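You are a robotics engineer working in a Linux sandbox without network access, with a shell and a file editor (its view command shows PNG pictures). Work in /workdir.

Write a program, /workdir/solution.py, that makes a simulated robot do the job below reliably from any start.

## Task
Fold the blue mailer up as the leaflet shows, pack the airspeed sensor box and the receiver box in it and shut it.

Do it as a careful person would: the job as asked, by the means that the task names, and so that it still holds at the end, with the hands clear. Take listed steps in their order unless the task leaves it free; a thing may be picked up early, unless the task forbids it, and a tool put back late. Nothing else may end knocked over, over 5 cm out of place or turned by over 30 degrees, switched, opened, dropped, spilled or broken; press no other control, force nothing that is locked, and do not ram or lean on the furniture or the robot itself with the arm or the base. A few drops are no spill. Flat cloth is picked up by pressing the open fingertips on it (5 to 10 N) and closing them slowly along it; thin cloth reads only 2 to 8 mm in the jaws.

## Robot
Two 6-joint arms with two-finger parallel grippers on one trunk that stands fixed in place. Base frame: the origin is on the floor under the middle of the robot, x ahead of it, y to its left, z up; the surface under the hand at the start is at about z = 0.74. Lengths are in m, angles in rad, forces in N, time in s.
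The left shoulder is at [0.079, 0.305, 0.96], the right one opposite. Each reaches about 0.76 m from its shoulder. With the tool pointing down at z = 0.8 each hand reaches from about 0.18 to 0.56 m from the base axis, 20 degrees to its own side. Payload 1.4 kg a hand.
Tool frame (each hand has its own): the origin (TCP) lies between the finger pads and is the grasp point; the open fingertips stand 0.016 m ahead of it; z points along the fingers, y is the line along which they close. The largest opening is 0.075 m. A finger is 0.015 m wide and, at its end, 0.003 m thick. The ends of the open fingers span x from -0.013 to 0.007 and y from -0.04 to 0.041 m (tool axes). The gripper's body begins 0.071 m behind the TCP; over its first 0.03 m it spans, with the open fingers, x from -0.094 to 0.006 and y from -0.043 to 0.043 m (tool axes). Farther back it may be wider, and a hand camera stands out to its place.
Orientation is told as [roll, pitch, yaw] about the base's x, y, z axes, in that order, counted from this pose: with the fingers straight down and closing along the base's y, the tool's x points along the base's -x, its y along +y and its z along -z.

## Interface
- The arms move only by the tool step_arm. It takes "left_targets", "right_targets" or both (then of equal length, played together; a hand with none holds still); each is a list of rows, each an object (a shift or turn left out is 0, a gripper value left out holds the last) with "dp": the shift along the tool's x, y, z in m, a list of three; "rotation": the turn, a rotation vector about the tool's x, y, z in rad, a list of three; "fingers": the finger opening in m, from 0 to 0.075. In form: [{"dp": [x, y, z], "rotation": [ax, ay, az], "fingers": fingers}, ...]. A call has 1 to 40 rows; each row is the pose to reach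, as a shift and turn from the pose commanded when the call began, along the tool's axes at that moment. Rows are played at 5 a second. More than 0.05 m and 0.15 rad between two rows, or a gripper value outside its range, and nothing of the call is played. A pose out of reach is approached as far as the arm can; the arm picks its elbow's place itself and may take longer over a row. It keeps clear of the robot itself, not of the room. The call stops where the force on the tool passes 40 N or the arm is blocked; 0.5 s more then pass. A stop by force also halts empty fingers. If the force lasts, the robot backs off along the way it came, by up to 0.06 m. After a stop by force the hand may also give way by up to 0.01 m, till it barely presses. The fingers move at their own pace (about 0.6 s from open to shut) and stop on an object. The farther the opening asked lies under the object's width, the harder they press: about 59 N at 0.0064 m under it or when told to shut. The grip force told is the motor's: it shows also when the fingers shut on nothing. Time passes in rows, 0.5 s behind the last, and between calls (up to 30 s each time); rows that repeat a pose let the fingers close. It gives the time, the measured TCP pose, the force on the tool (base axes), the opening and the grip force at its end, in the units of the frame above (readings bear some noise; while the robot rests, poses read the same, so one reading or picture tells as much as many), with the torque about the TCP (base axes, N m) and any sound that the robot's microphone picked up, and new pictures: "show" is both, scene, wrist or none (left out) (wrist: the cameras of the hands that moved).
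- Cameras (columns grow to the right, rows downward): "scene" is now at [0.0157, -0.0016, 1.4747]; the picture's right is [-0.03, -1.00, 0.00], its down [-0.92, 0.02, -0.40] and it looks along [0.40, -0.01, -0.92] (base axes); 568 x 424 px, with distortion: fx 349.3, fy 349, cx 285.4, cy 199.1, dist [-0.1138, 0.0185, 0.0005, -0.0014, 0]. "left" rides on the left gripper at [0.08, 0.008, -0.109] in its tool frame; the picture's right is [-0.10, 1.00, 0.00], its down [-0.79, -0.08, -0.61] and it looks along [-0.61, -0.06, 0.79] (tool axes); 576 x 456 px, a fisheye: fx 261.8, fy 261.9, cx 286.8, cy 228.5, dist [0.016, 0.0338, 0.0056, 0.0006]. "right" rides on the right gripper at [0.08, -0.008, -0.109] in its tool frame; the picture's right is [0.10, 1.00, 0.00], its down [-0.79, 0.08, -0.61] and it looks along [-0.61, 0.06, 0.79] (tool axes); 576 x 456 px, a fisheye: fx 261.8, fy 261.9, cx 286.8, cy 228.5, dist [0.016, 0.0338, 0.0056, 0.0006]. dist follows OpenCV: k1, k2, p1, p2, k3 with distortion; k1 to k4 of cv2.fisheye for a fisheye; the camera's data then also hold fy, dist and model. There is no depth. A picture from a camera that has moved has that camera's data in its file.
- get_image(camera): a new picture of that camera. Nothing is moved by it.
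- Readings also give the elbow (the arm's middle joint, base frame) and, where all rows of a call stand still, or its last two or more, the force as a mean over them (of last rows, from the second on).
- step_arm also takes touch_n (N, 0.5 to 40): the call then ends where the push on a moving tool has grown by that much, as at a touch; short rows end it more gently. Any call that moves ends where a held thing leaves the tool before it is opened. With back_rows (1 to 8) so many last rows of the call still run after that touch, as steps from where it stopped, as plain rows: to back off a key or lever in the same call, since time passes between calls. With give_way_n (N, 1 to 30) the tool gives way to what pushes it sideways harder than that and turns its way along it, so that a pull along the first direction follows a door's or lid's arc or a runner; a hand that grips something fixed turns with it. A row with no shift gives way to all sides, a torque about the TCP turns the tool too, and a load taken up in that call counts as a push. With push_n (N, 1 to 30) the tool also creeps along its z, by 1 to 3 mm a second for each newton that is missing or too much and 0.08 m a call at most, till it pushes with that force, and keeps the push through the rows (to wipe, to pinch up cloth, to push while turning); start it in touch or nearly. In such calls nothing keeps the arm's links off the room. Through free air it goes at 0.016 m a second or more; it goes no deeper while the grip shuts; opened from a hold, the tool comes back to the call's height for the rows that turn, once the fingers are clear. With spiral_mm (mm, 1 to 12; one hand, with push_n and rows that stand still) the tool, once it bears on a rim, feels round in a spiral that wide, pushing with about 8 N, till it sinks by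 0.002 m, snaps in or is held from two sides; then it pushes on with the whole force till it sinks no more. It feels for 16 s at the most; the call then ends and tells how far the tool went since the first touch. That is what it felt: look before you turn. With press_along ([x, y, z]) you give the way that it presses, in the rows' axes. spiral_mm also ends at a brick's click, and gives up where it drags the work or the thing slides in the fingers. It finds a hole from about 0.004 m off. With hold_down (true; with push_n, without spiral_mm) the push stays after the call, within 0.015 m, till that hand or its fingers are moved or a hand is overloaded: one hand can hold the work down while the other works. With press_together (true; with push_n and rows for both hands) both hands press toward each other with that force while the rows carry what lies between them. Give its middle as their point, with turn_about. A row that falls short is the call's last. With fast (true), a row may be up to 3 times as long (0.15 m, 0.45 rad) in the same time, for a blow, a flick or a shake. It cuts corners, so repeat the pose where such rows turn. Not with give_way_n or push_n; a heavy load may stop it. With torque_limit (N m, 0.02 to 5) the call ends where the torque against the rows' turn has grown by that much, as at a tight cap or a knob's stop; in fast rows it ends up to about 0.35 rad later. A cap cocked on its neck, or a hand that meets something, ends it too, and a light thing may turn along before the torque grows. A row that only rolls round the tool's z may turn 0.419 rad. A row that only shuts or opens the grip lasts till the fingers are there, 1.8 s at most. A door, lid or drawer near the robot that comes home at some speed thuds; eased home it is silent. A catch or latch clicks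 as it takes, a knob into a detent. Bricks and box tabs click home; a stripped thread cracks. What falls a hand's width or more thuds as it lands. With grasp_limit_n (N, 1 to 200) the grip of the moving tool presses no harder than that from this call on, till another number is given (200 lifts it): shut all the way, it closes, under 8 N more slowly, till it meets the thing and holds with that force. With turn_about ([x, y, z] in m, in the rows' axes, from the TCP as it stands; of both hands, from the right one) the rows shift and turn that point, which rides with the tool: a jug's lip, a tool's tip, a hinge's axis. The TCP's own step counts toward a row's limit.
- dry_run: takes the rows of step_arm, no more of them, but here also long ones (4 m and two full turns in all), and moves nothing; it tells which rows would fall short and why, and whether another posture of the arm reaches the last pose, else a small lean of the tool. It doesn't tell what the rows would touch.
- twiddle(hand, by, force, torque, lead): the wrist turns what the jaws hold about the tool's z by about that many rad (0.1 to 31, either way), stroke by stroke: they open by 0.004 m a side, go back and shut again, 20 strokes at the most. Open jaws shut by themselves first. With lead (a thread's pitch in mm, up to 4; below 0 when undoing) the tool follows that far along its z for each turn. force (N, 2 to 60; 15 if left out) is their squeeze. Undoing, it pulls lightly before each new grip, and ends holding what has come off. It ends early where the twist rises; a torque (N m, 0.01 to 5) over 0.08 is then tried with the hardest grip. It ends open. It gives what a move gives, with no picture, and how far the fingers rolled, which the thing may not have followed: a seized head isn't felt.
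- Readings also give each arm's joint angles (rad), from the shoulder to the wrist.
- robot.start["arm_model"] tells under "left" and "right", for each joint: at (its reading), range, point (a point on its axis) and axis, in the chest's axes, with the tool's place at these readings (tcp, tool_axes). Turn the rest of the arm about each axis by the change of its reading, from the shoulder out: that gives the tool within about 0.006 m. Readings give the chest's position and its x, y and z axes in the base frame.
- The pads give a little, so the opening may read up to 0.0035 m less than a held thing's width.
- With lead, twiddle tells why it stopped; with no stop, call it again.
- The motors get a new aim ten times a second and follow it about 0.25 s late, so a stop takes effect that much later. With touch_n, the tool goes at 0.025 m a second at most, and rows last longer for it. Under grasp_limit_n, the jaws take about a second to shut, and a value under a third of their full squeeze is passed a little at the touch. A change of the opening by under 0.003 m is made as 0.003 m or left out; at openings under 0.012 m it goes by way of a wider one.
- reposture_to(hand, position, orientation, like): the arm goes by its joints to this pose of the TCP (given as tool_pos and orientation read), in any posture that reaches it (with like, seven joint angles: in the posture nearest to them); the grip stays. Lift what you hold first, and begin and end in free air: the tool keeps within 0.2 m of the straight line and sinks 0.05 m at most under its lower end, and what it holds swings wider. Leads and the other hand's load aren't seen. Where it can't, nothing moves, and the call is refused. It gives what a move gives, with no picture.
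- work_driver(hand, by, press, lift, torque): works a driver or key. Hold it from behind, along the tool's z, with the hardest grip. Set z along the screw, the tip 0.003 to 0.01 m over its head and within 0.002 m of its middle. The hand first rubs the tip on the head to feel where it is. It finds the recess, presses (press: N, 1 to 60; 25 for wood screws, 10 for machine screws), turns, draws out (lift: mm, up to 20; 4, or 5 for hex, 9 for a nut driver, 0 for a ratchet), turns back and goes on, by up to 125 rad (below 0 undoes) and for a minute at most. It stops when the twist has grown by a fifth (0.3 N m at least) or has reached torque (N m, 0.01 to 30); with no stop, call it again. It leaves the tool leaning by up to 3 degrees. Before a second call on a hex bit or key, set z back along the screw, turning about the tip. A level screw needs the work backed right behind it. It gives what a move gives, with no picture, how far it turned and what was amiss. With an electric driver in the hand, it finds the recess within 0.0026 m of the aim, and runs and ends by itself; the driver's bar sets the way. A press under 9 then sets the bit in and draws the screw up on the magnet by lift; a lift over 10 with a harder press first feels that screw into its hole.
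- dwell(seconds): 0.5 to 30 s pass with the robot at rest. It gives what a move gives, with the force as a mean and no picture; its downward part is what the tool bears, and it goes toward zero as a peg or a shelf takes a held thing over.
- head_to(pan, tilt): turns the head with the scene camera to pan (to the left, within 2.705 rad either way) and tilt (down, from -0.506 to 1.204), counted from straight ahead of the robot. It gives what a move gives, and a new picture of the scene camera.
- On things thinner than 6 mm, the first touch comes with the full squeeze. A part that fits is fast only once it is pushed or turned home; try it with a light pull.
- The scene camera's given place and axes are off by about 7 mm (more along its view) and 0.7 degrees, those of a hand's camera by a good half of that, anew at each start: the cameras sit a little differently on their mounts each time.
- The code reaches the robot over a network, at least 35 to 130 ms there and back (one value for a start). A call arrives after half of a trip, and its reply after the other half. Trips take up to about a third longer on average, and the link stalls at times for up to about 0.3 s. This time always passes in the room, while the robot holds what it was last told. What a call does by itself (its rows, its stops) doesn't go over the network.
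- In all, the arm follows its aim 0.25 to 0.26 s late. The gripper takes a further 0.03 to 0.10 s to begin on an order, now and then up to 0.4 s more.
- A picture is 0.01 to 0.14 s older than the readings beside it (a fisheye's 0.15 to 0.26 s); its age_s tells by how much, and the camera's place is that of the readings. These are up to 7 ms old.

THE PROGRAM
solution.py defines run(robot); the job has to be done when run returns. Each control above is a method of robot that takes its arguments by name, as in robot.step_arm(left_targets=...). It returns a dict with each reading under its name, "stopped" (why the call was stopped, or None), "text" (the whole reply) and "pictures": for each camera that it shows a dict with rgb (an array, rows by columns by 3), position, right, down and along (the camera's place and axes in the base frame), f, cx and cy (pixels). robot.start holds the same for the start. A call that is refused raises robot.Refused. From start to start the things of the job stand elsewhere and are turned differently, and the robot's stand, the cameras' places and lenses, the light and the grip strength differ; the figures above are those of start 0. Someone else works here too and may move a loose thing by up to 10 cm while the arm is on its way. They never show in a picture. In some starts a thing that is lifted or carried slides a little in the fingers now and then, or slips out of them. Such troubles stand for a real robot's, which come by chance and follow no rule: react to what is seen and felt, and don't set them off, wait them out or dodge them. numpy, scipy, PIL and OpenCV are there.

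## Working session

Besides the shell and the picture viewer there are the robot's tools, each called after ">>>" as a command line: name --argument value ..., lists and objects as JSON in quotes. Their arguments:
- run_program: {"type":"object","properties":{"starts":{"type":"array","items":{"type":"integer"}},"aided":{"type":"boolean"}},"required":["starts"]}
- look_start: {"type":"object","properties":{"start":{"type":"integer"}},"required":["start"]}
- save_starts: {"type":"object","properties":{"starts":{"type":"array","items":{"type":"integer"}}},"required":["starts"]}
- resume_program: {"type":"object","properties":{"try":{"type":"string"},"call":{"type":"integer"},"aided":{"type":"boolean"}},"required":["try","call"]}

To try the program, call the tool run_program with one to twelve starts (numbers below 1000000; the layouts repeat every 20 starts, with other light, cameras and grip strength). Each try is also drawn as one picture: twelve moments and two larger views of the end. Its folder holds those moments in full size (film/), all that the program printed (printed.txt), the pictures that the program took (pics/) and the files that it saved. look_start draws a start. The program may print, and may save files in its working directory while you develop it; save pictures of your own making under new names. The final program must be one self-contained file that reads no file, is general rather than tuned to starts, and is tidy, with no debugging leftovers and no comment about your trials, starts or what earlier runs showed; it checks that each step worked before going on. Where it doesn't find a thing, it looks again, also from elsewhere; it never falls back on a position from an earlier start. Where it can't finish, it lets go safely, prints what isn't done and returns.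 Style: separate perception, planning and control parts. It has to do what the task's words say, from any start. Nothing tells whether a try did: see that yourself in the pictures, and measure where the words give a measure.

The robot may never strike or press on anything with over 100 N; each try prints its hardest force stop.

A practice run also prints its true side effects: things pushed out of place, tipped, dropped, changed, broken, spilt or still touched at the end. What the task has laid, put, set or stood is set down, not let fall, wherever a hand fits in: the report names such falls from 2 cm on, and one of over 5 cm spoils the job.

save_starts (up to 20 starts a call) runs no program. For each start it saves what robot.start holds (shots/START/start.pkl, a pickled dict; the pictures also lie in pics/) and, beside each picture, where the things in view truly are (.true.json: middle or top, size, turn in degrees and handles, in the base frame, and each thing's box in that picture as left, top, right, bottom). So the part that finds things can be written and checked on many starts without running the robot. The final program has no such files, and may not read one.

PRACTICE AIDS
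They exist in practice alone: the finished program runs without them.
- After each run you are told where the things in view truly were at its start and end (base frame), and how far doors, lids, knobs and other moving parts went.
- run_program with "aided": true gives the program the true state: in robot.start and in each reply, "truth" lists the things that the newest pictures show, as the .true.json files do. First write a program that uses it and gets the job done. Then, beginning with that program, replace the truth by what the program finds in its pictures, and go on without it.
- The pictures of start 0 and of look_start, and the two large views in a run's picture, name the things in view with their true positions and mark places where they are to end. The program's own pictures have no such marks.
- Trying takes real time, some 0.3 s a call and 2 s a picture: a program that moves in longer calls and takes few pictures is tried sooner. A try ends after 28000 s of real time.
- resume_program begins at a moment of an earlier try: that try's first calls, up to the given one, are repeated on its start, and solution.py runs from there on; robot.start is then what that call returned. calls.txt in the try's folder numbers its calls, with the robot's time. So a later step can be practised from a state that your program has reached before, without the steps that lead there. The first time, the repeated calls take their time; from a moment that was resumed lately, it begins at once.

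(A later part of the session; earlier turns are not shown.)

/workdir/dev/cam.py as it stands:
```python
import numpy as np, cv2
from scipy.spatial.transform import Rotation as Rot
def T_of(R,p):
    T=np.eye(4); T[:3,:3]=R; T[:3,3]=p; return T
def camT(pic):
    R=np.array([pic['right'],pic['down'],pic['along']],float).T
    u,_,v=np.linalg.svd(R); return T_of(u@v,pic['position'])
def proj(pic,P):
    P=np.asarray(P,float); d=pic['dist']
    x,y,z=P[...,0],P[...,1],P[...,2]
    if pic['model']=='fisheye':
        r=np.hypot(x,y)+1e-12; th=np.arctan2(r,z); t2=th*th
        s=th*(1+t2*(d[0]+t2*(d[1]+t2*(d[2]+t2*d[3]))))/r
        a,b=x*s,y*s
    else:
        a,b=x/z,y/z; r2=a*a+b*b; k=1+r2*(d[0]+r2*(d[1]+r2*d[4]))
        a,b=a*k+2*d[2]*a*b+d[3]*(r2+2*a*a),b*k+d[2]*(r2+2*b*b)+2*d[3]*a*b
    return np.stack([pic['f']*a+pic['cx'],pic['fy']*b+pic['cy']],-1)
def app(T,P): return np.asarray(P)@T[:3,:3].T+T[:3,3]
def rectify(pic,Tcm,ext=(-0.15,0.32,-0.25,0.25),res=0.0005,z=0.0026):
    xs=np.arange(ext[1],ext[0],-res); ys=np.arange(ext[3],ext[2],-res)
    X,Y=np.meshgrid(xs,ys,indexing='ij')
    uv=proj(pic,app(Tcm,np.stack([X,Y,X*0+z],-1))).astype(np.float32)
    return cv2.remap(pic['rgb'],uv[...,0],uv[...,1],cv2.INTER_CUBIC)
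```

```bash
cd /workdir; cat dev/lib.py dev/h.py dev/ops.py
```

```text
import numpy as np, cv2, pickle, time
from scipy.spatial.transform import Rotation as Rot
from cam import *
np.set_printoptions(precision=4,suppress=True,linewidth=200)
R0=np.diag([-1.,1,-1])
HANDS=('left','right')
def rpy(o): return Rot.from_euler('xyz',o).as_matrix()@R0
def expm(v): return cv2.Rodrigues(np.asarray(v,float))[0]
def logm(R): return Rot.from_matrix(R).as_rotvec()
def Rx(a): return expm([np.radians(a),0,0])
def Ry(a): return expm([0,np.radians(a),0])
def Rz(a): return expm([0,0,np.radians(a)])
inv=np.linalg.inv
J6=[0,1,3,4,5,6]
class Kin:
    def __init__(s,start,h):
        m=start['arm_model'][h]
        C=T_of(np.array(start['chest axes']).T,start['chest position'])
        s.at=np.array(m['at'])[J6]; s.pt=app(C,np.array(m['point'])[J6]); ax=np.array(m['axis'])[J6]@C[:3,:3].T
        s.ax=ax/np.linalg.norm(ax,axis=1)[:,None]
        s.lo,s.hi=np.array(m['range'])[J6].T
        u,_,v=np.linalg.svd(np.array(m['tool_axes']).T)
        s.T0=C@T_of(u@v,m['tcp'])
    def chain(s,q):
        R=np.eye(3); t=np.zeros(3); P=[]; A=[]
        for i in range(6):
            P.append(R@s.pt[i]+t); A.append(R@s.ax[i])
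            Ri=expm(s.ax[i]*(q[i]-s.at[i]))
            t=t+R@(s.pt[i]-Ri@s.pt[i]); R=R@Ri
        return T_of(R,t)@s.T0,np.array(P),np.array(A)
    def fk(s,q): return s.chain(q)[0]
    def jac(s,q):
        T,P,A=s.chain(q); return T,np.vstack([np.cross(A,T[:3,3]-P).T,A.T])
    def ik(s,T,q,n=40):
        q=np.array(q,float)
        for _ in range(n):
            F,J=s.jac(q); e=np.r_[T[:3,3]-F[:3,3],logm(T[:3,:3]@F[:3,:3].T)]
            if np.abs(e).max()<1e-5: break
            d=np.linalg.solve(J.T@J+1e-5*np.eye(6),J.T@e); q+=d*min(1,0.4/np.abs(d).max())
        return q,np.abs(e).max()
    def soft_ik(s,T,at,q,pad=0.1):
        q=np.array(q,float); lo,hi=s.lo+pad,s.hi-pad; lo[2]=0.35; p=app(T,at); w=np.array([1,1,1,.02,.02,.02])
        for _ in range(60):
            F,P,A=s.chain(q); c=app(F,at); J=np.vstack([np.cross(A,c-P).T,A.T])*w[:,None]; e=np.r_[p-c,logm(T[:3,:3]@F[:3,:3].T)]*w
            free=np.ones(6,bool)
            for _ in range(3):
                Jf=J*free; d=np.linalg.solve(Jf.T@Jf+1e-7*np.eye(6),Jf.T@e); stuck=((q<=lo)&(d<0))|((q>=hi)&(d>0))
                if not stuck.any(): break
                free&=~stuck
            n=np.clip(q+d*min(1,0.3/(np.abs(d).max()+1e-12)),lo,hi); step=np.abs(n-q).max(); q=n
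            if step<1e-5: break
        return q,np.linalg.norm(e[:3]),np.degrees(np.linalg.norm(e[3:])/0.02)
    def margin(s,q): return np.minimum(q-s.lo,s.hi-q).min()
def read(r,h): return T_of(rpy(r[h+'_orientation']),r[h+'_tool_pos'])
def joints(r,h): return np.array(r[h+'_joint angles'])[J6]
def lerp(A,B,t): return T_of(A[:3,:3]@expm(logm(A[:3,:3].T@B[:3,:3])*t),A[:3,3]+(B[:3,3]-A[:3,3])*t)
def line(A,B,ds=0.03,da=0.12):
    n=int(max(np.linalg.norm(B[:3,3]-A[:3,3])/ds,np.linalg.norm(logm(A[:3,:3].T@B[:3,:3]))/da))+1
    return [lerp(A,B,k/n) for k in range(1,n+1)]
class Rig:
    def __init__(s,robot):
        s.robot=robot; s.r=robot.start; s.log=[]
        s.kin={h:Kin(s.r,h) for h in HANDS}
        s.cmd={h:read(s.r,h) for h in HANDS}
    def play(s,paths,fingers={},hold=1,show='none',tag='',**kw):
        n=max(len(p) for p in paths.values())+hold
        paths={h:list(p)+[p[-1]]*(n-len(p)) for h,p in paths.items()}
        for a in range(0,n,40):
            args={}
            for h,p in paths.items():
                C=inv(s.cmd[h]); rows=[]
                for i,T in enumerate(p[a:a+40]):
                    D=C@T; row=dict(dp=D[:3,3].tolist(),rotation=logm(D[:3,:3]).tolist())
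                    if h in fingers:
                        f=fingers[h]; row['fingers']=float(f if np.isscalar(f) else f[min(a+i,len(f)-1)])
                    rows.append(row)
                args[h+'_targets']=rows; s.cmd[h]=p[a:a+40][-1]
            s.r=r=s.robot.step_arm(**args,show=show if a+40>=n else 'none',**kw)
            s.log.append(dict(r,cmd=dict(s.cmd),tag=tag))
            odd=[l for l in r['text'].split('\n') if 'reach' in l or 'sound' in l or 'stop' in l.lower() or 'heard' in l]
            if odd or r['stopped']:
                print('!!',len(s.log),tag,[o[:90] for o in odd])
                if r['stopped'] and 'held thing' in r['stopped']:
                    import re
                    i=a+int(re.search(r'row (\d+)',r['stopped']).group(1))-1; P={}
                    for h in HANDS:
                        p=paths.get(h,[s.cmd[h]]*n); s.cmd[h]=read(r,h); P[h]=p[min(i,len(p)-1):]
                    m=max(len(line(s.cmd[h],P[h][0],0.03,0.12)) for h in P)
                    P={h:[lerp(s.cmd[h],p[0],k/m) for k in range(1,m)]+p for h,p in P.items()}
                    Fs={h:(f if np.isscalar(f) else [f[min(i,len(f)-1)]]*(m-1)+list(f[min(i,len(f)-1):])) for h,f in fingers.items()}
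                    return s.play(P,Fs,hold=0,show=show,**kw)
                if r['stopped'] or any('reach' in l for l in odd):
                    raise RuntimeError('stopped')
        return r
    def go(s,h,T,f=None,ds=0.03,da=0.12,**kw):
        return s.play({h:line(s.cmd[h],T,ds,da)},{} if f is None else {h:f},**kw)
    def gojoint(s,h,T,f=None,**kw):
        k=s.kin[h]; q0,_=k.ik(s.cmd[h],joints(s.r,h)); q1,e=k.ik(T,q0)
        if e>1e-3 or k.margin(q1)<0.03: print('unreach',h,q1); return None
        n=int(np.abs(q1-q0).max()/0.1)+1
        while True:
            P=[k.fk(q0+(q1-q0)*i/n) for i in range(n+1)]
            if all(np.linalg.norm(b[:3,3]-a[:3,3])<0.045 and np.linalg.norm(logm(a[:3,:3].T@b[:3,:3]))<0.14 for a,b in zip(P,P[1:])): break
            n+=1
        return s.play({h:P[1:]},{} if f is None else {h:f},**kw)
    def pic(s,c):
        r=s.robot.get_image(camera=c); r={**s.r,**r}; s.log.append(dict(r,cmd=dict(s.cmd),tag='pic')); return r
    def save(s): pickle.dump((s.robot.start,s.log),open('log.pkl','wb'))
def truth(r,name):
    for t in r.get('truth',[]):
        if t['name']==name: return t
def mailer_T(r):
    t=truth(r,'blue mailer'); return T_of(Rz(t['yaw']+90),[*t['centre'][:2],0.74])
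def angles(r):
    return ' '.join(''.join(w[0] for w in t['name'].split()[2:]).upper()+'=%.0f'%t['now'] for t in sorted(r.get('truth',[]),key=lambda t:t['name']) if 'now' in t and 'mailer' in t['name'] and abs(t['now'])>=0.5)
class CRig(Rig):
    """Works in true mailer coordinates with given calibration."""
    def __init__(s,robot,dq,cm,M):
        super().__init__(robot); s.dq={h:np.radians(dq[h]) for h in HANDS}; s.M=M; s.cm=cm
        s.goal={h:s.true(h) for h in HANDS}; s.q={h:joints(s.r,h)+s.dq[h] for h in HANDS}
    def true(s,h,r=None):
        r=r or s.r; k=s.kin[h]; q,_=k.ik(read(r,h),joints(r,h),3); return inv(s.M)@k.fk(q+s.dq[h])
    def tip(s,h): return app(s.true(h),[0,0,0.016])
    def run(s,paths,fingers={},**kw):
        out={}
        for h,P in paths.items():
            k=s.kin[h]; out[h]=[]
            for T in P:
                q,e=k.ik(s.M@T,s.q[h]); s.q[h]=q
                if e>1e-3 or k.margin(q-s.dq[h])<0.01: raise RuntimeError(f'unreachable {h} {q} {T[:3,3]}')
                out[h].append(k.fk(q-s.dq[h]))
            s.goal[h]=P[-1]
        return s.play(out,fingers,**kw)
    def via(s,h,Ts,f=None,ds=0.03,da=0.12,**kw):
        P=[];A=s.goal[h]
        for T in Ts: P+=line(A,T,ds,da); A=T
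        return s.run({h:P},{} if f is None else {h:f},**kw)
def tool(tip,R,at=(0,0,0.016)): return T_of(R,np.array(tip)-R@np.array(at))
DQ9=dict(left=[-1.07,1.11,-0.48,1.7,0.88,-1.41],right=[1.66,-0.39,1.49,-3.17,0.75,-1.73])
CM9=dict(left=[-3.29,1.2,4.28,0.15,-0.08,0.17],right=[-1.28,2.85,2.76,-0.39,-0.25,-0.17])
M9=T_of(Rz(22),[0.315,-0.036,0.74])@T_of(Rz(0.88),[0.0023,0.0026,0])
KP=np.array([80,80,80,12,12,10.])
class W:
    """Waypoint: point `at` of the tool at `p`, attitude R, exerting force F there, opening f."""
    def __init__(s,p,R,F=(0,0,0),at=(0,0,0.012),f=None):
        s.p=np.array(p,float); s.R=R; s.F=np.array(F,float); s.at=np.array(at,float); s.f=f
    @property
    def T(s): return tool(s.p,s.R,s.at)
    def mix(a,b,t):
        pa=app(a.T,b.at)
        return W(pa+(b.p-pa)*t,a.R@expm(logm(a.R.T@b.R)*t),a.F+(b.F-a.F)*t,b.at,b.f if a.f is None or b.f is None else a.f+(b.f-a.f)*t)
class FRig(CRig):
    def __init__(s,*a):
        super().__init__(*a); s.w={h:W(s.goal[h][:3,3],s.goal[h][:3,:3],at=(0,0,0),f=min(max(s.r[h+'_gripper_width'],0),0.075)) for h in HANDS}
    def expand(s,h,ws,ds,da,df=3):
        P=[];a=s.w[h]
        for b in ws:
            if b.f is None: b.f=a.f
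            n=int(max(np.linalg.norm(b.p-app(a.T,b.at))/ds,np.linalg.norm(b.T[:3,3]-a.T[:3,3])/0.035,np.linalg.norm(logm(a.R.T@b.R))/da,np.linalg.norm(b.F-a.F)/df))+1
            P+=[a.mix(b,k/n) for k in range(1,n+1)]; a=b
        return P
    def do(s,ds=0.03,da=0.11,df=3,**kw):
        out={};fs={};worst=0
        for h in HANDS:
            if h not in kw: continue
            P=s.expand(h,kw.pop(h),ds,da,df); k=s.kin[h]; out[h]=[]; fs[h]=[w.f for w in P]; q=s.q[h]
            for w in P:
                q,e,lean=k.soft_ik(s.M@w.T,w.at,q); e=max(e/3,lean/2e4); worst=max(worst,lean); T,J=k.jac(q); F=s.M[:3,:3]@w.F
                qc=q-s.dq[h]+J.T@np.r_[F,np.cross(T[:3,:3]@w.at,F)]/KP
                if e>1e-3 or k.margin(qc)<0.01: raise RuntimeError(f'unreachable {h} {q} {w.p}')
                out[h].append(k.fk(qc))
            s.w[h]=P[-1]; s.q[h]=q
        if worst>1: print('lean',round(worst))
        return s.play(out,fs,**kw)
    def rep(s,t,h='right',r=None):
        r=r or s.r; m=truth(r,'blue mailer')
        print(t,(app(s.true(h),s.w[h].at)*1e3).round(0),r[h+'_ft_force'],angles(r),(('tilt',m['tilt']) if m['tilt'] else '') if m else '')
def cs(a): return np.cos(np.radians(a)),np.sin(np.radians(a))
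from geo import *
import glob, os
G9=M9@inv(T_of(Rz(21.9),[0.3153,-0.0361,0.74]))
ST9=pickle.load(open('/workdir/shots/9/start.pkl','rb'))
ABBR={'front wall':'F','back wall':'B','lid':'L','tuck flap':'T'}
for w_,c_ in (('left','l'),('right','r')):
    for k_,v_ in (('outer wall','O'),('wall top','P'),('inner wall','I'),('back ear','BE'),('front ear','FE'),('lid wing','W')): ABBR[w_+' '+k_]=c_+v_
def tang(r):
    T={ABBR.get(t['name'][12:],t['name']):t for t in r.get('truth',[]) if 'now' in t and 'mailer' in t['name']}; a={k:t['now'] for k,t in T.items()}; M=tpose(r)
    if M is not None:
        for n,s,kids in (('B',1,('L','lBE','rBE')),('F',-1,('lFE','rFE'))):
            v=[app(inv(M),T[k]['pivot']) for k in kids if k in T]
            if n not in a and v: a[n]=float(np.degrees(np.arctan2(v[0][2]-0.0013,s*v[0][0]-0.0564)).round())
    return a
PIV={'F':(-56.4,0),'B':(56.4,0),'lO':(0,93.2),'rO':(0,-93.2)}
def tpose(r):
    t=truth(r,'blue mailer')
    if not t: return None
    A=[(0,0)];B=[t['centre'][:2]]
    for u in r['truth']:
        n=ABBR.get(u['name'][12:])
        if n in PIV and 'pivot' in u: A.append(PIV[n]); B.append(u['pivot'][:2])
    A=np.array(A)*MM;B=np.array(B); yaw=(t['yaw']+90+90)%180-90
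    if len(A)>2:
        a=A-A.mean(0); b=B-B.mean(0); yaw=np.clip(np.degrees(np.arctan2((a[:,0]*b[:,1]-a[:,1]*b[:,0]).sum(),(a*b).sum())),yaw-.5,yaw+.5)
    R=Rz(yaw); return T_of(R,[*(B.mean(0)-R[:2,:2]@A.mean(0)),0.74])
class Dev(FRig):
    def __init__(s,robot,run=None,call=0):
        st=robot.start; robot.start=ST9; super().__init__(robot,DQ9,CM9,M9); robot.start=st; s.r=st; s.states={}; s.n0=call
        if run:
            s.states={k:v for k,v in pickle.load(open(glob.glob(f'/workdir/runs/{run}*')[0]+'/states.pkl','rb')).items() if k<=call}
            s.cmd,s.w,s.q,s.M,r=s.states[call]; s.cmd=dict(s.cmd); s.w=dict(s.w); s.q=dict(s.q)
            if st['time']==0: s.r=r; robot.resume(r,s.cmd)
    def note(s):
        s.states[s.n0+len(s.log)]=(dict(s.cmd),dict(s.w),dict(s.q),s.M.copy(),{k:v for k,v in s.r.items() if k!='pictures'})
    def save(s):
        super().save(); pickle.dump(s.states,open('states.pkl','wb'))
    def do(s,**kw):
        r=super().do(**kw); s.note(); return r
    def wait(s,t):
        s.r=s.robot.dwell(seconds=t); s.log.append(dict(s.r,tag='dwell',cmd=dict(s.cmd))); s.note()
    def setM(s,M):
        D=inv(M)@s.M; s.M=M
        s.w={h:W(app(D,w.p),D[:3,:3]@w.R,D[:3,:3]@w.F,w.at,w.f) for h,w in s.w.items()}; s.note()
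    def sync(s):
        M=tpose(s.r)
        if M is not None: s.setM(G9@M)
    def rep(s,t,h='right',only=None):
        r=s.r; M=tpose(r); m=truth(r,'blue mailer'); d=''
        if M is not None:
            D=inv(s.M)@G9@M; d=f'box {D[0,3]*1e3:.0f},{D[1,3]*1e3:.0f},{np.degrees(logm(D[:3,:3])[2]):.1f}'+(f" tilt{m['tilt']}" if m['tilt'] else '')
        print(f"{s.n0+len(s.log)} {t} err",((app(s.true(h),s.w[h].at)-s.w[h].p)*1e3).round(1),' '.join(f'{k}={v:.{int(abs(v)<10)}f}' for k,v in sorted(tang(r).items()) if abs(v)>=0.25 and (not only or k in only)),d)
TIP=(0,0,0.012)
def P(h,x,y,z,yaw=0,roll=0,pitch=0,F=(0,0,0),f=None,at=TIP):
    """Waypoint in mm, y counted outward on that hand's side."""
    s=-1 if h=='right' else 1
    return W([x*MM,s*y*MM,z*MM],att(yaw,roll,pitch,h),(F[0],s*F[1],F[2]),(at[0],s*at[1],at[2]),f)
def chk(h,w,a,x0=0.39,y0=0): return reach(h,w.T,x0,y0)+' '+clear(w.T,w.f or 0,a)
from h import *
LOW=(0,0.0375,0.012)   # tip of the outer finger when open
OT={'left':'right','right':'left'}
def up(g,h,dz=0.06,f=None):
    w=g.w[h]; g.do(**{h:[W(w.p,w.R,at=w.at),W(w.p+[0,0,dz],w.R,at=w.at,f=f)]},ds=0.02)
def park(g,h,show='none'):
    w=P(h,-30,230,170,0,25,10,f=0.075); g.do(**{h:[w]},show=show)
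def drag(g,x0,y0,yaw=0,pt=(95,75),N=6,tries=5,gain=1.55):
    goal=g.want=G9@T_of(Rz(yaw),[x0,y0,0.74])
    for k in range(tries):
        D=inv(g.M)@goal; ang=np.degrees(logm(D[:3,:3])[2])
        if np.linalg.norm(D[:2,3])<0.012 and abs(ang)<3: break
        ws={}; n=max(int(abs(ang)/10)+1,int(np.linalg.norm(D[:2,3])/0.025)+1)
        for h in HANDS:
            p=P(h,*pt,2.6).p; ps=[app(lerp(np.eye(4),D,gain*i/n),p) for i in range(n+1)]
            def A(p): return g.M[:3,:3].T@att(0,12,np.interp(app(g.M,p)[0],[0.3,0.6],[0,25]),h)
            d=ps[-1]-p; d*=0.8*N/(np.linalg.norm(d)+0.001); F=np.array([0,0,-N])
            ws[h]=[[W(p+[0,0,0.05],A(p),f=0)],[W(p+[0,0,0.006],A(p)),W(p,A(p),F),W(p,A(p),F)],[W(q,A(q),F+d) for q in ps+ps[-1:]]+[W(ps[-1],A(ps[-1]),F*0.5),W(ps[-1]+[0,0,0.01],A(ps[-1])),W(ps[-1]+[0,0,0.05],A(ps[-1]))]]
        for i,ds in enumerate((0.03,0.015,0.03)): g.do(**{h:ws[h][i] for h in HANDS},ds=ds,hold=[0,1,0][i])
        g.sync(); print('drag',(inv(G9)@g.M)[:2,3].round(3),np.degrees(logm((inv(G9)@g.M)[:3,:3])[2]).round(1))
def hold(g,h,x,y,a,F=14):
    g.do(**{h:[P(h,x,y,60,*a,f=0)]}); g.do(**{h:[P(h,x,y,9,*a),P(h,x,y,2.6,*a),P(h,x,y,2.6,*a,F=(0,0,-F))]},ds=0.015,hold=2)
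def pry(g,h,Q,e,L,top,F=2.2,show='none'):
    """Q(d,z,Fin,Fup): waypoint d mm outward; lifts the edge at d=e, L from its hinge, by friction."""
    g.do(**{h:[Q(e+8,12,0,0),Q(e+6,0,0,-3),Q(e+3,0,2,-2),Q(e,0,3.5,-2),Q(e,0,F,-2)]},ds=0.006); g.rep('touch',h)
    ws=[]
    for a in np.linspace(0,top,int(top*L/57/10)+2)[1:]:
        c,s=cs(a); ws.append(Q(e-L+L*c,L*s,F*c,1.0))
    g.do(**{h:ws},ds=0.03,show=show); g.rep('lift',h)
    g.do(**{h:[Q(e-L+L*c+3,L*s,0,0),Q(e+14,L*s,0,0)]}); g.rep('off',h)
def barc(th,y,r,p,F=1.5,rad=45):
    c,s=cs(th); return P('right',56.4+rad*c+5*s,y,rad*s-3*c+1,0,r,p,F=(-F*s,0,F*c))
def pry(g,h,Q,L,top,F=8,show='none',rep=True):
    """Q(d,z,Fin,Fup): waypoint d mm outward of the edge."""
    g.do(**{h:[Q(12,30,0,0)]},hold=0); g.do(**{h:[Q(12,12,0,0),Q(9,4,0,0)]},hold=0)
    g.do(**{h:[Q(8,0,0,-2),Q(8,0,0,-2.5),Q(0,0,4,-2.5),Q(0,0,5,-2.5),Q(0,0,F,-4),Q(0,0,F,-4)]},hold=0)
    u=(Q(1,0,0,0).p-Q(0,0,0,0).p)*1e3; e=(app(g.true(h),g.w[h].at)-g.w[h].p)*1e3; d0=e@u; z0=e[2]
    ws=[]
    for a in np.linspace(0,top,int(top*L/57/8)+2)[1:]:
        c,s=cs(a); ws.append(Q(d0+L*c-L,z0+L*s,F*c,2-0.6*F*s))
    g.do(**{h:ws},ds=0.03,hold=0,show=show)
    if rep: g.rep(f'lift {d0:.1f} {z0:.1f}',h)
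    d,z=d0+L*c-L,z0+L*s
    g.do(**{h:[Q(d+4,z,0,0),Q(16,z,0,0),Q(16,z+25,0,0)]},hold=0)
    if rep: g.rep('off',h)
def on(h,a,n,x,y,z,yaw,roll,pitch=0,F=(0,0,0),f=None,at=TIP):
    """Waypoint given in the flat coordinates of panel n (side panels without l/r), with the folds at angles a."""
    c=h[0]; a={(k if k in PAN else c+k):v for k,v in a.items()}; T=frames(a)[n if n in PAN else c+n]; w=P(h,x,y,z,yaw,roll,pitch,F,f,at)
    return W(app(T,w.p),T[:3,:3]@w.R,T[:3,:3]@w.F,w.at,f)
def crease(th,L):
    t=np.radians(th); return 0.085*L/113*min(t,0.19+0.445*(t-0.19))
def wingw(h,th,om,psi=18,e=-3,push=1.0,lid=0):
    w=on(h,{'B':th,'L':lid,'W':om},'W',188,112+e,1.3,psi,90,f=0); p=on(h,{'B':th},'B',119.3,100,1.3,0,0,F=(0,0,push*crease(th,180)/0.063))
    return W(p.p,w.R,p.F,app(inv(w.T),p.p),0)
def shift(g,h,x0,y0,yaw=0):
    g.want=G9@T_of(Rz(yaw),[x0,y0,0.74]); D=inv(g.M)@g.want; w=g.w[h]
    g.do(**{h:[W(w.p,w.R,(0,0,-2),at=w.at),W(app(D,w.p)+[0.016,0,-0.002],D[:3,:3]@w.R,(1,0,0),at=w.at)]},ds=0.015,da=0.05,hold=2); g.sync()
def frontw(h,th,r,strut,roll,pitch,f,y=60,e=0,push=1.0,up=0):
    p=on(h,{'F':th},'F',-56.4-r,y,0,0,0,F=(strut,-strut/4,push*crease(th,180)/(r*MM)))
    return W(p.p+[e*MM,0,0],att(90,roll,pitch,h),p.F+[0,0,up],(0.004*min(pitch/10,1),(f/2)*(1 if h=='right' else -1),0.012),f)
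def touch(g,h,Q,F=8):
    g.do(**{h:[Q(12,30,0,0)]},hold=0); g.do(**{h:[Q(12,12,0,0),Q(9,4,0,0)]},hold=0)
    g.do(**{h:[Q(8,0,0,-2),Q(8,0,0,-2.5),Q(0,0,4,-2.5),Q(0,0,5,-2.5),Q(0,0,F,-4),Q(0,0,F,-4)]},hold=0)
    u=(Q(1,0,0,0).p-Q(0,0,0,0).p)*1e3; e=(app(g.true(h),g.w[h].at)-g.w[h].p)*1e3; return e@u,e[2]
def pry2(g,h,Q,L,top,F=12,step=8,upf=1.5,down=4):
    g.do(**{h:[Q(12,30,0,0)]},hold=0); g.do(**{h:[Q(12,12,0,0),Q(9,4,0,0)]},hold=0)
    g.do(**{h:[Q(8,0,0,-2),Q(8,0,0,-3),Q(0,0,4,-3),Q(0,0,6,-down),Q(0,0,F,-down),Q(0,0,F,-down)]},hold=0)
    u=(Q(1,0,0,0).p-Q(0,0,0,0).p)*1e3; e=(app(g.true(h),g.w[h].at)-g.w[h].p)*1e3; d0=e@u; z0=e[2]
    ws=[]
    for a in np.linspace(0,top,int(top*L/57/step)+2)[1:]:
        c,s=cs(a); ws.append(Q(d0+L*c-L,z0+L*s,F*c,upf-0.6*F*s))
    g.do(**{h:ws},ds=0.03,hold=0,df=20)
    g.rep(f'F{F} step{step} lift {d0:.1f} {z0:.1f}',h,only=('F','rW','lW','rI','lI','rO','lO','rP','lP'))
    d,z=d0+L*c-L,z0+L*s
    g.do(**{h:[Q(d+4,z,0,0),Q(16,z,0,0),Q(16,z+25,0,0)]},hold=0)
def moved(T,w): return W(app(T,w.p),T[:3,:3]@w.R,T[:3,:3]@w.F,w.at,w.f)
def tiltw(h,phi,th,om): return moved(inv(frames({'F':phi})['F']),wingw(h,th,om,push=0))
def edgew(h,th,y=55,roll=-8,pitch=32,gap=0,push=1.0,strut=1.0):
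    """Shut fingers against the front wall's edge, 13 mm above their end."""
    p=on(h,{'F':th},'F',-119.5,y,0,0,0,F=(strut*push,0,push*crease(th,180)/0.063))
    return W(p.p-[(4+gap)*MM,0,0],att(90,roll,pitch,h),p.F,(0,0,-0.002),0)
def facew(h,th,y=42,r=50,roll=-22,pitch=42,push=1.0):
    p=on(h,{'F':th},'F',-56.4-r,y,-2,0,0,F=(0,0,push*crease(th,180)/(r*MM)))
    return W(p.p,att(90,roll,pitch,h),p.F,(0.003,0,0.012),0)
def edgew(h,th,y=55,roll=-10,pitch=32,e=(0,0,0),push=1.0,strut=1.0,up=1.5):
    """Shut fingers against the front wall's edge, 15 mm above their end."""
    p=on(h,{'F':th},'F',-119.5,y,0,0,0,F=(strut*push,0,push*crease(th,180)/0.063))
    return W(p.p+np.array(e)*MM-[4.5*MM,0,0],att(90,roll,pitch,h),p.F+[0,0,up],(0,0,-0.005),0)
def err(g,h): return (app(g.true(h),g.w[h].at)-g.w[h].p)*1e3
def edgew(h,th,deep,y=40,roll=-22,pitch=30,gap=0,push=1.0):
    """Shut fingers against the front wall's edge, their end `deep` mm under it."""
    p=on(h,{'F':th},'F',-119.5,y,0,0,0,F=(0,0,push*crease(th,180)/0.063))
    return W(p.p-[(gap+1)*MM,0,deep*MM],att(90,roll,pitch,h),p.F+[push,0,0],(0.003,0,0.012),0)
def earw(h,a,ear,e,yaw,roll=63,pitch=5,r=43,zz=14,gap=0,push=1.0):
    sg=1 if ear=='BE' else -1
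    p=on(h,{**a,ear:e},ear,sg*(56.4+zz),90+r,-gap,0,0,F=(0,0,push*crease(max(e,0),57)/(r*MM)))
    return W(p.p,att(yaw,roll,pitch,h),p.F,(-0.0025+sg*np.interp(e,[50,120],[0.0055,-0.0055]),0,0.012),0)
def earpath(h,a,ear):
    """The finger sinks as it goes, which draws the wall upright."""
    wall=ear[0]; A=lambda e:{**a,wall:np.interp(e,[0,90],[a[wall],90])}
    yaws=(12,12,5,-5,-15,-24,-28) if ear=='BE' else (-15,-15,-15,-12,-10,-8,-5)
    return [earw(h,A(e),ear,e,y,r,zz=z,gap=0 if e else 12,push=e>0) for e,y,r,z in zip((0,15,40,65,90,112,130),yaws,(62,62,62,62,62,62,62),(32,32,30,28,25,22,19))]
def flapw(h,O,PI,roll,pitch,f=0,s=38,push=1.0,I=None):
    """Inner finger's tip on the back of the inner wall, s mm from its hinge."""
    p=on(h,{'O':O,'P':PI,'I':PI if I is None else I},'I',0,163+s,-1,0,0,F=(0,0,push*crease(PI,107)/0.042))
    return W(p.p,att(0,roll,pitch,h),p.F,(0.002,(f/2+0.001)*(1 if h=='right' else -1),0.012),f)
```

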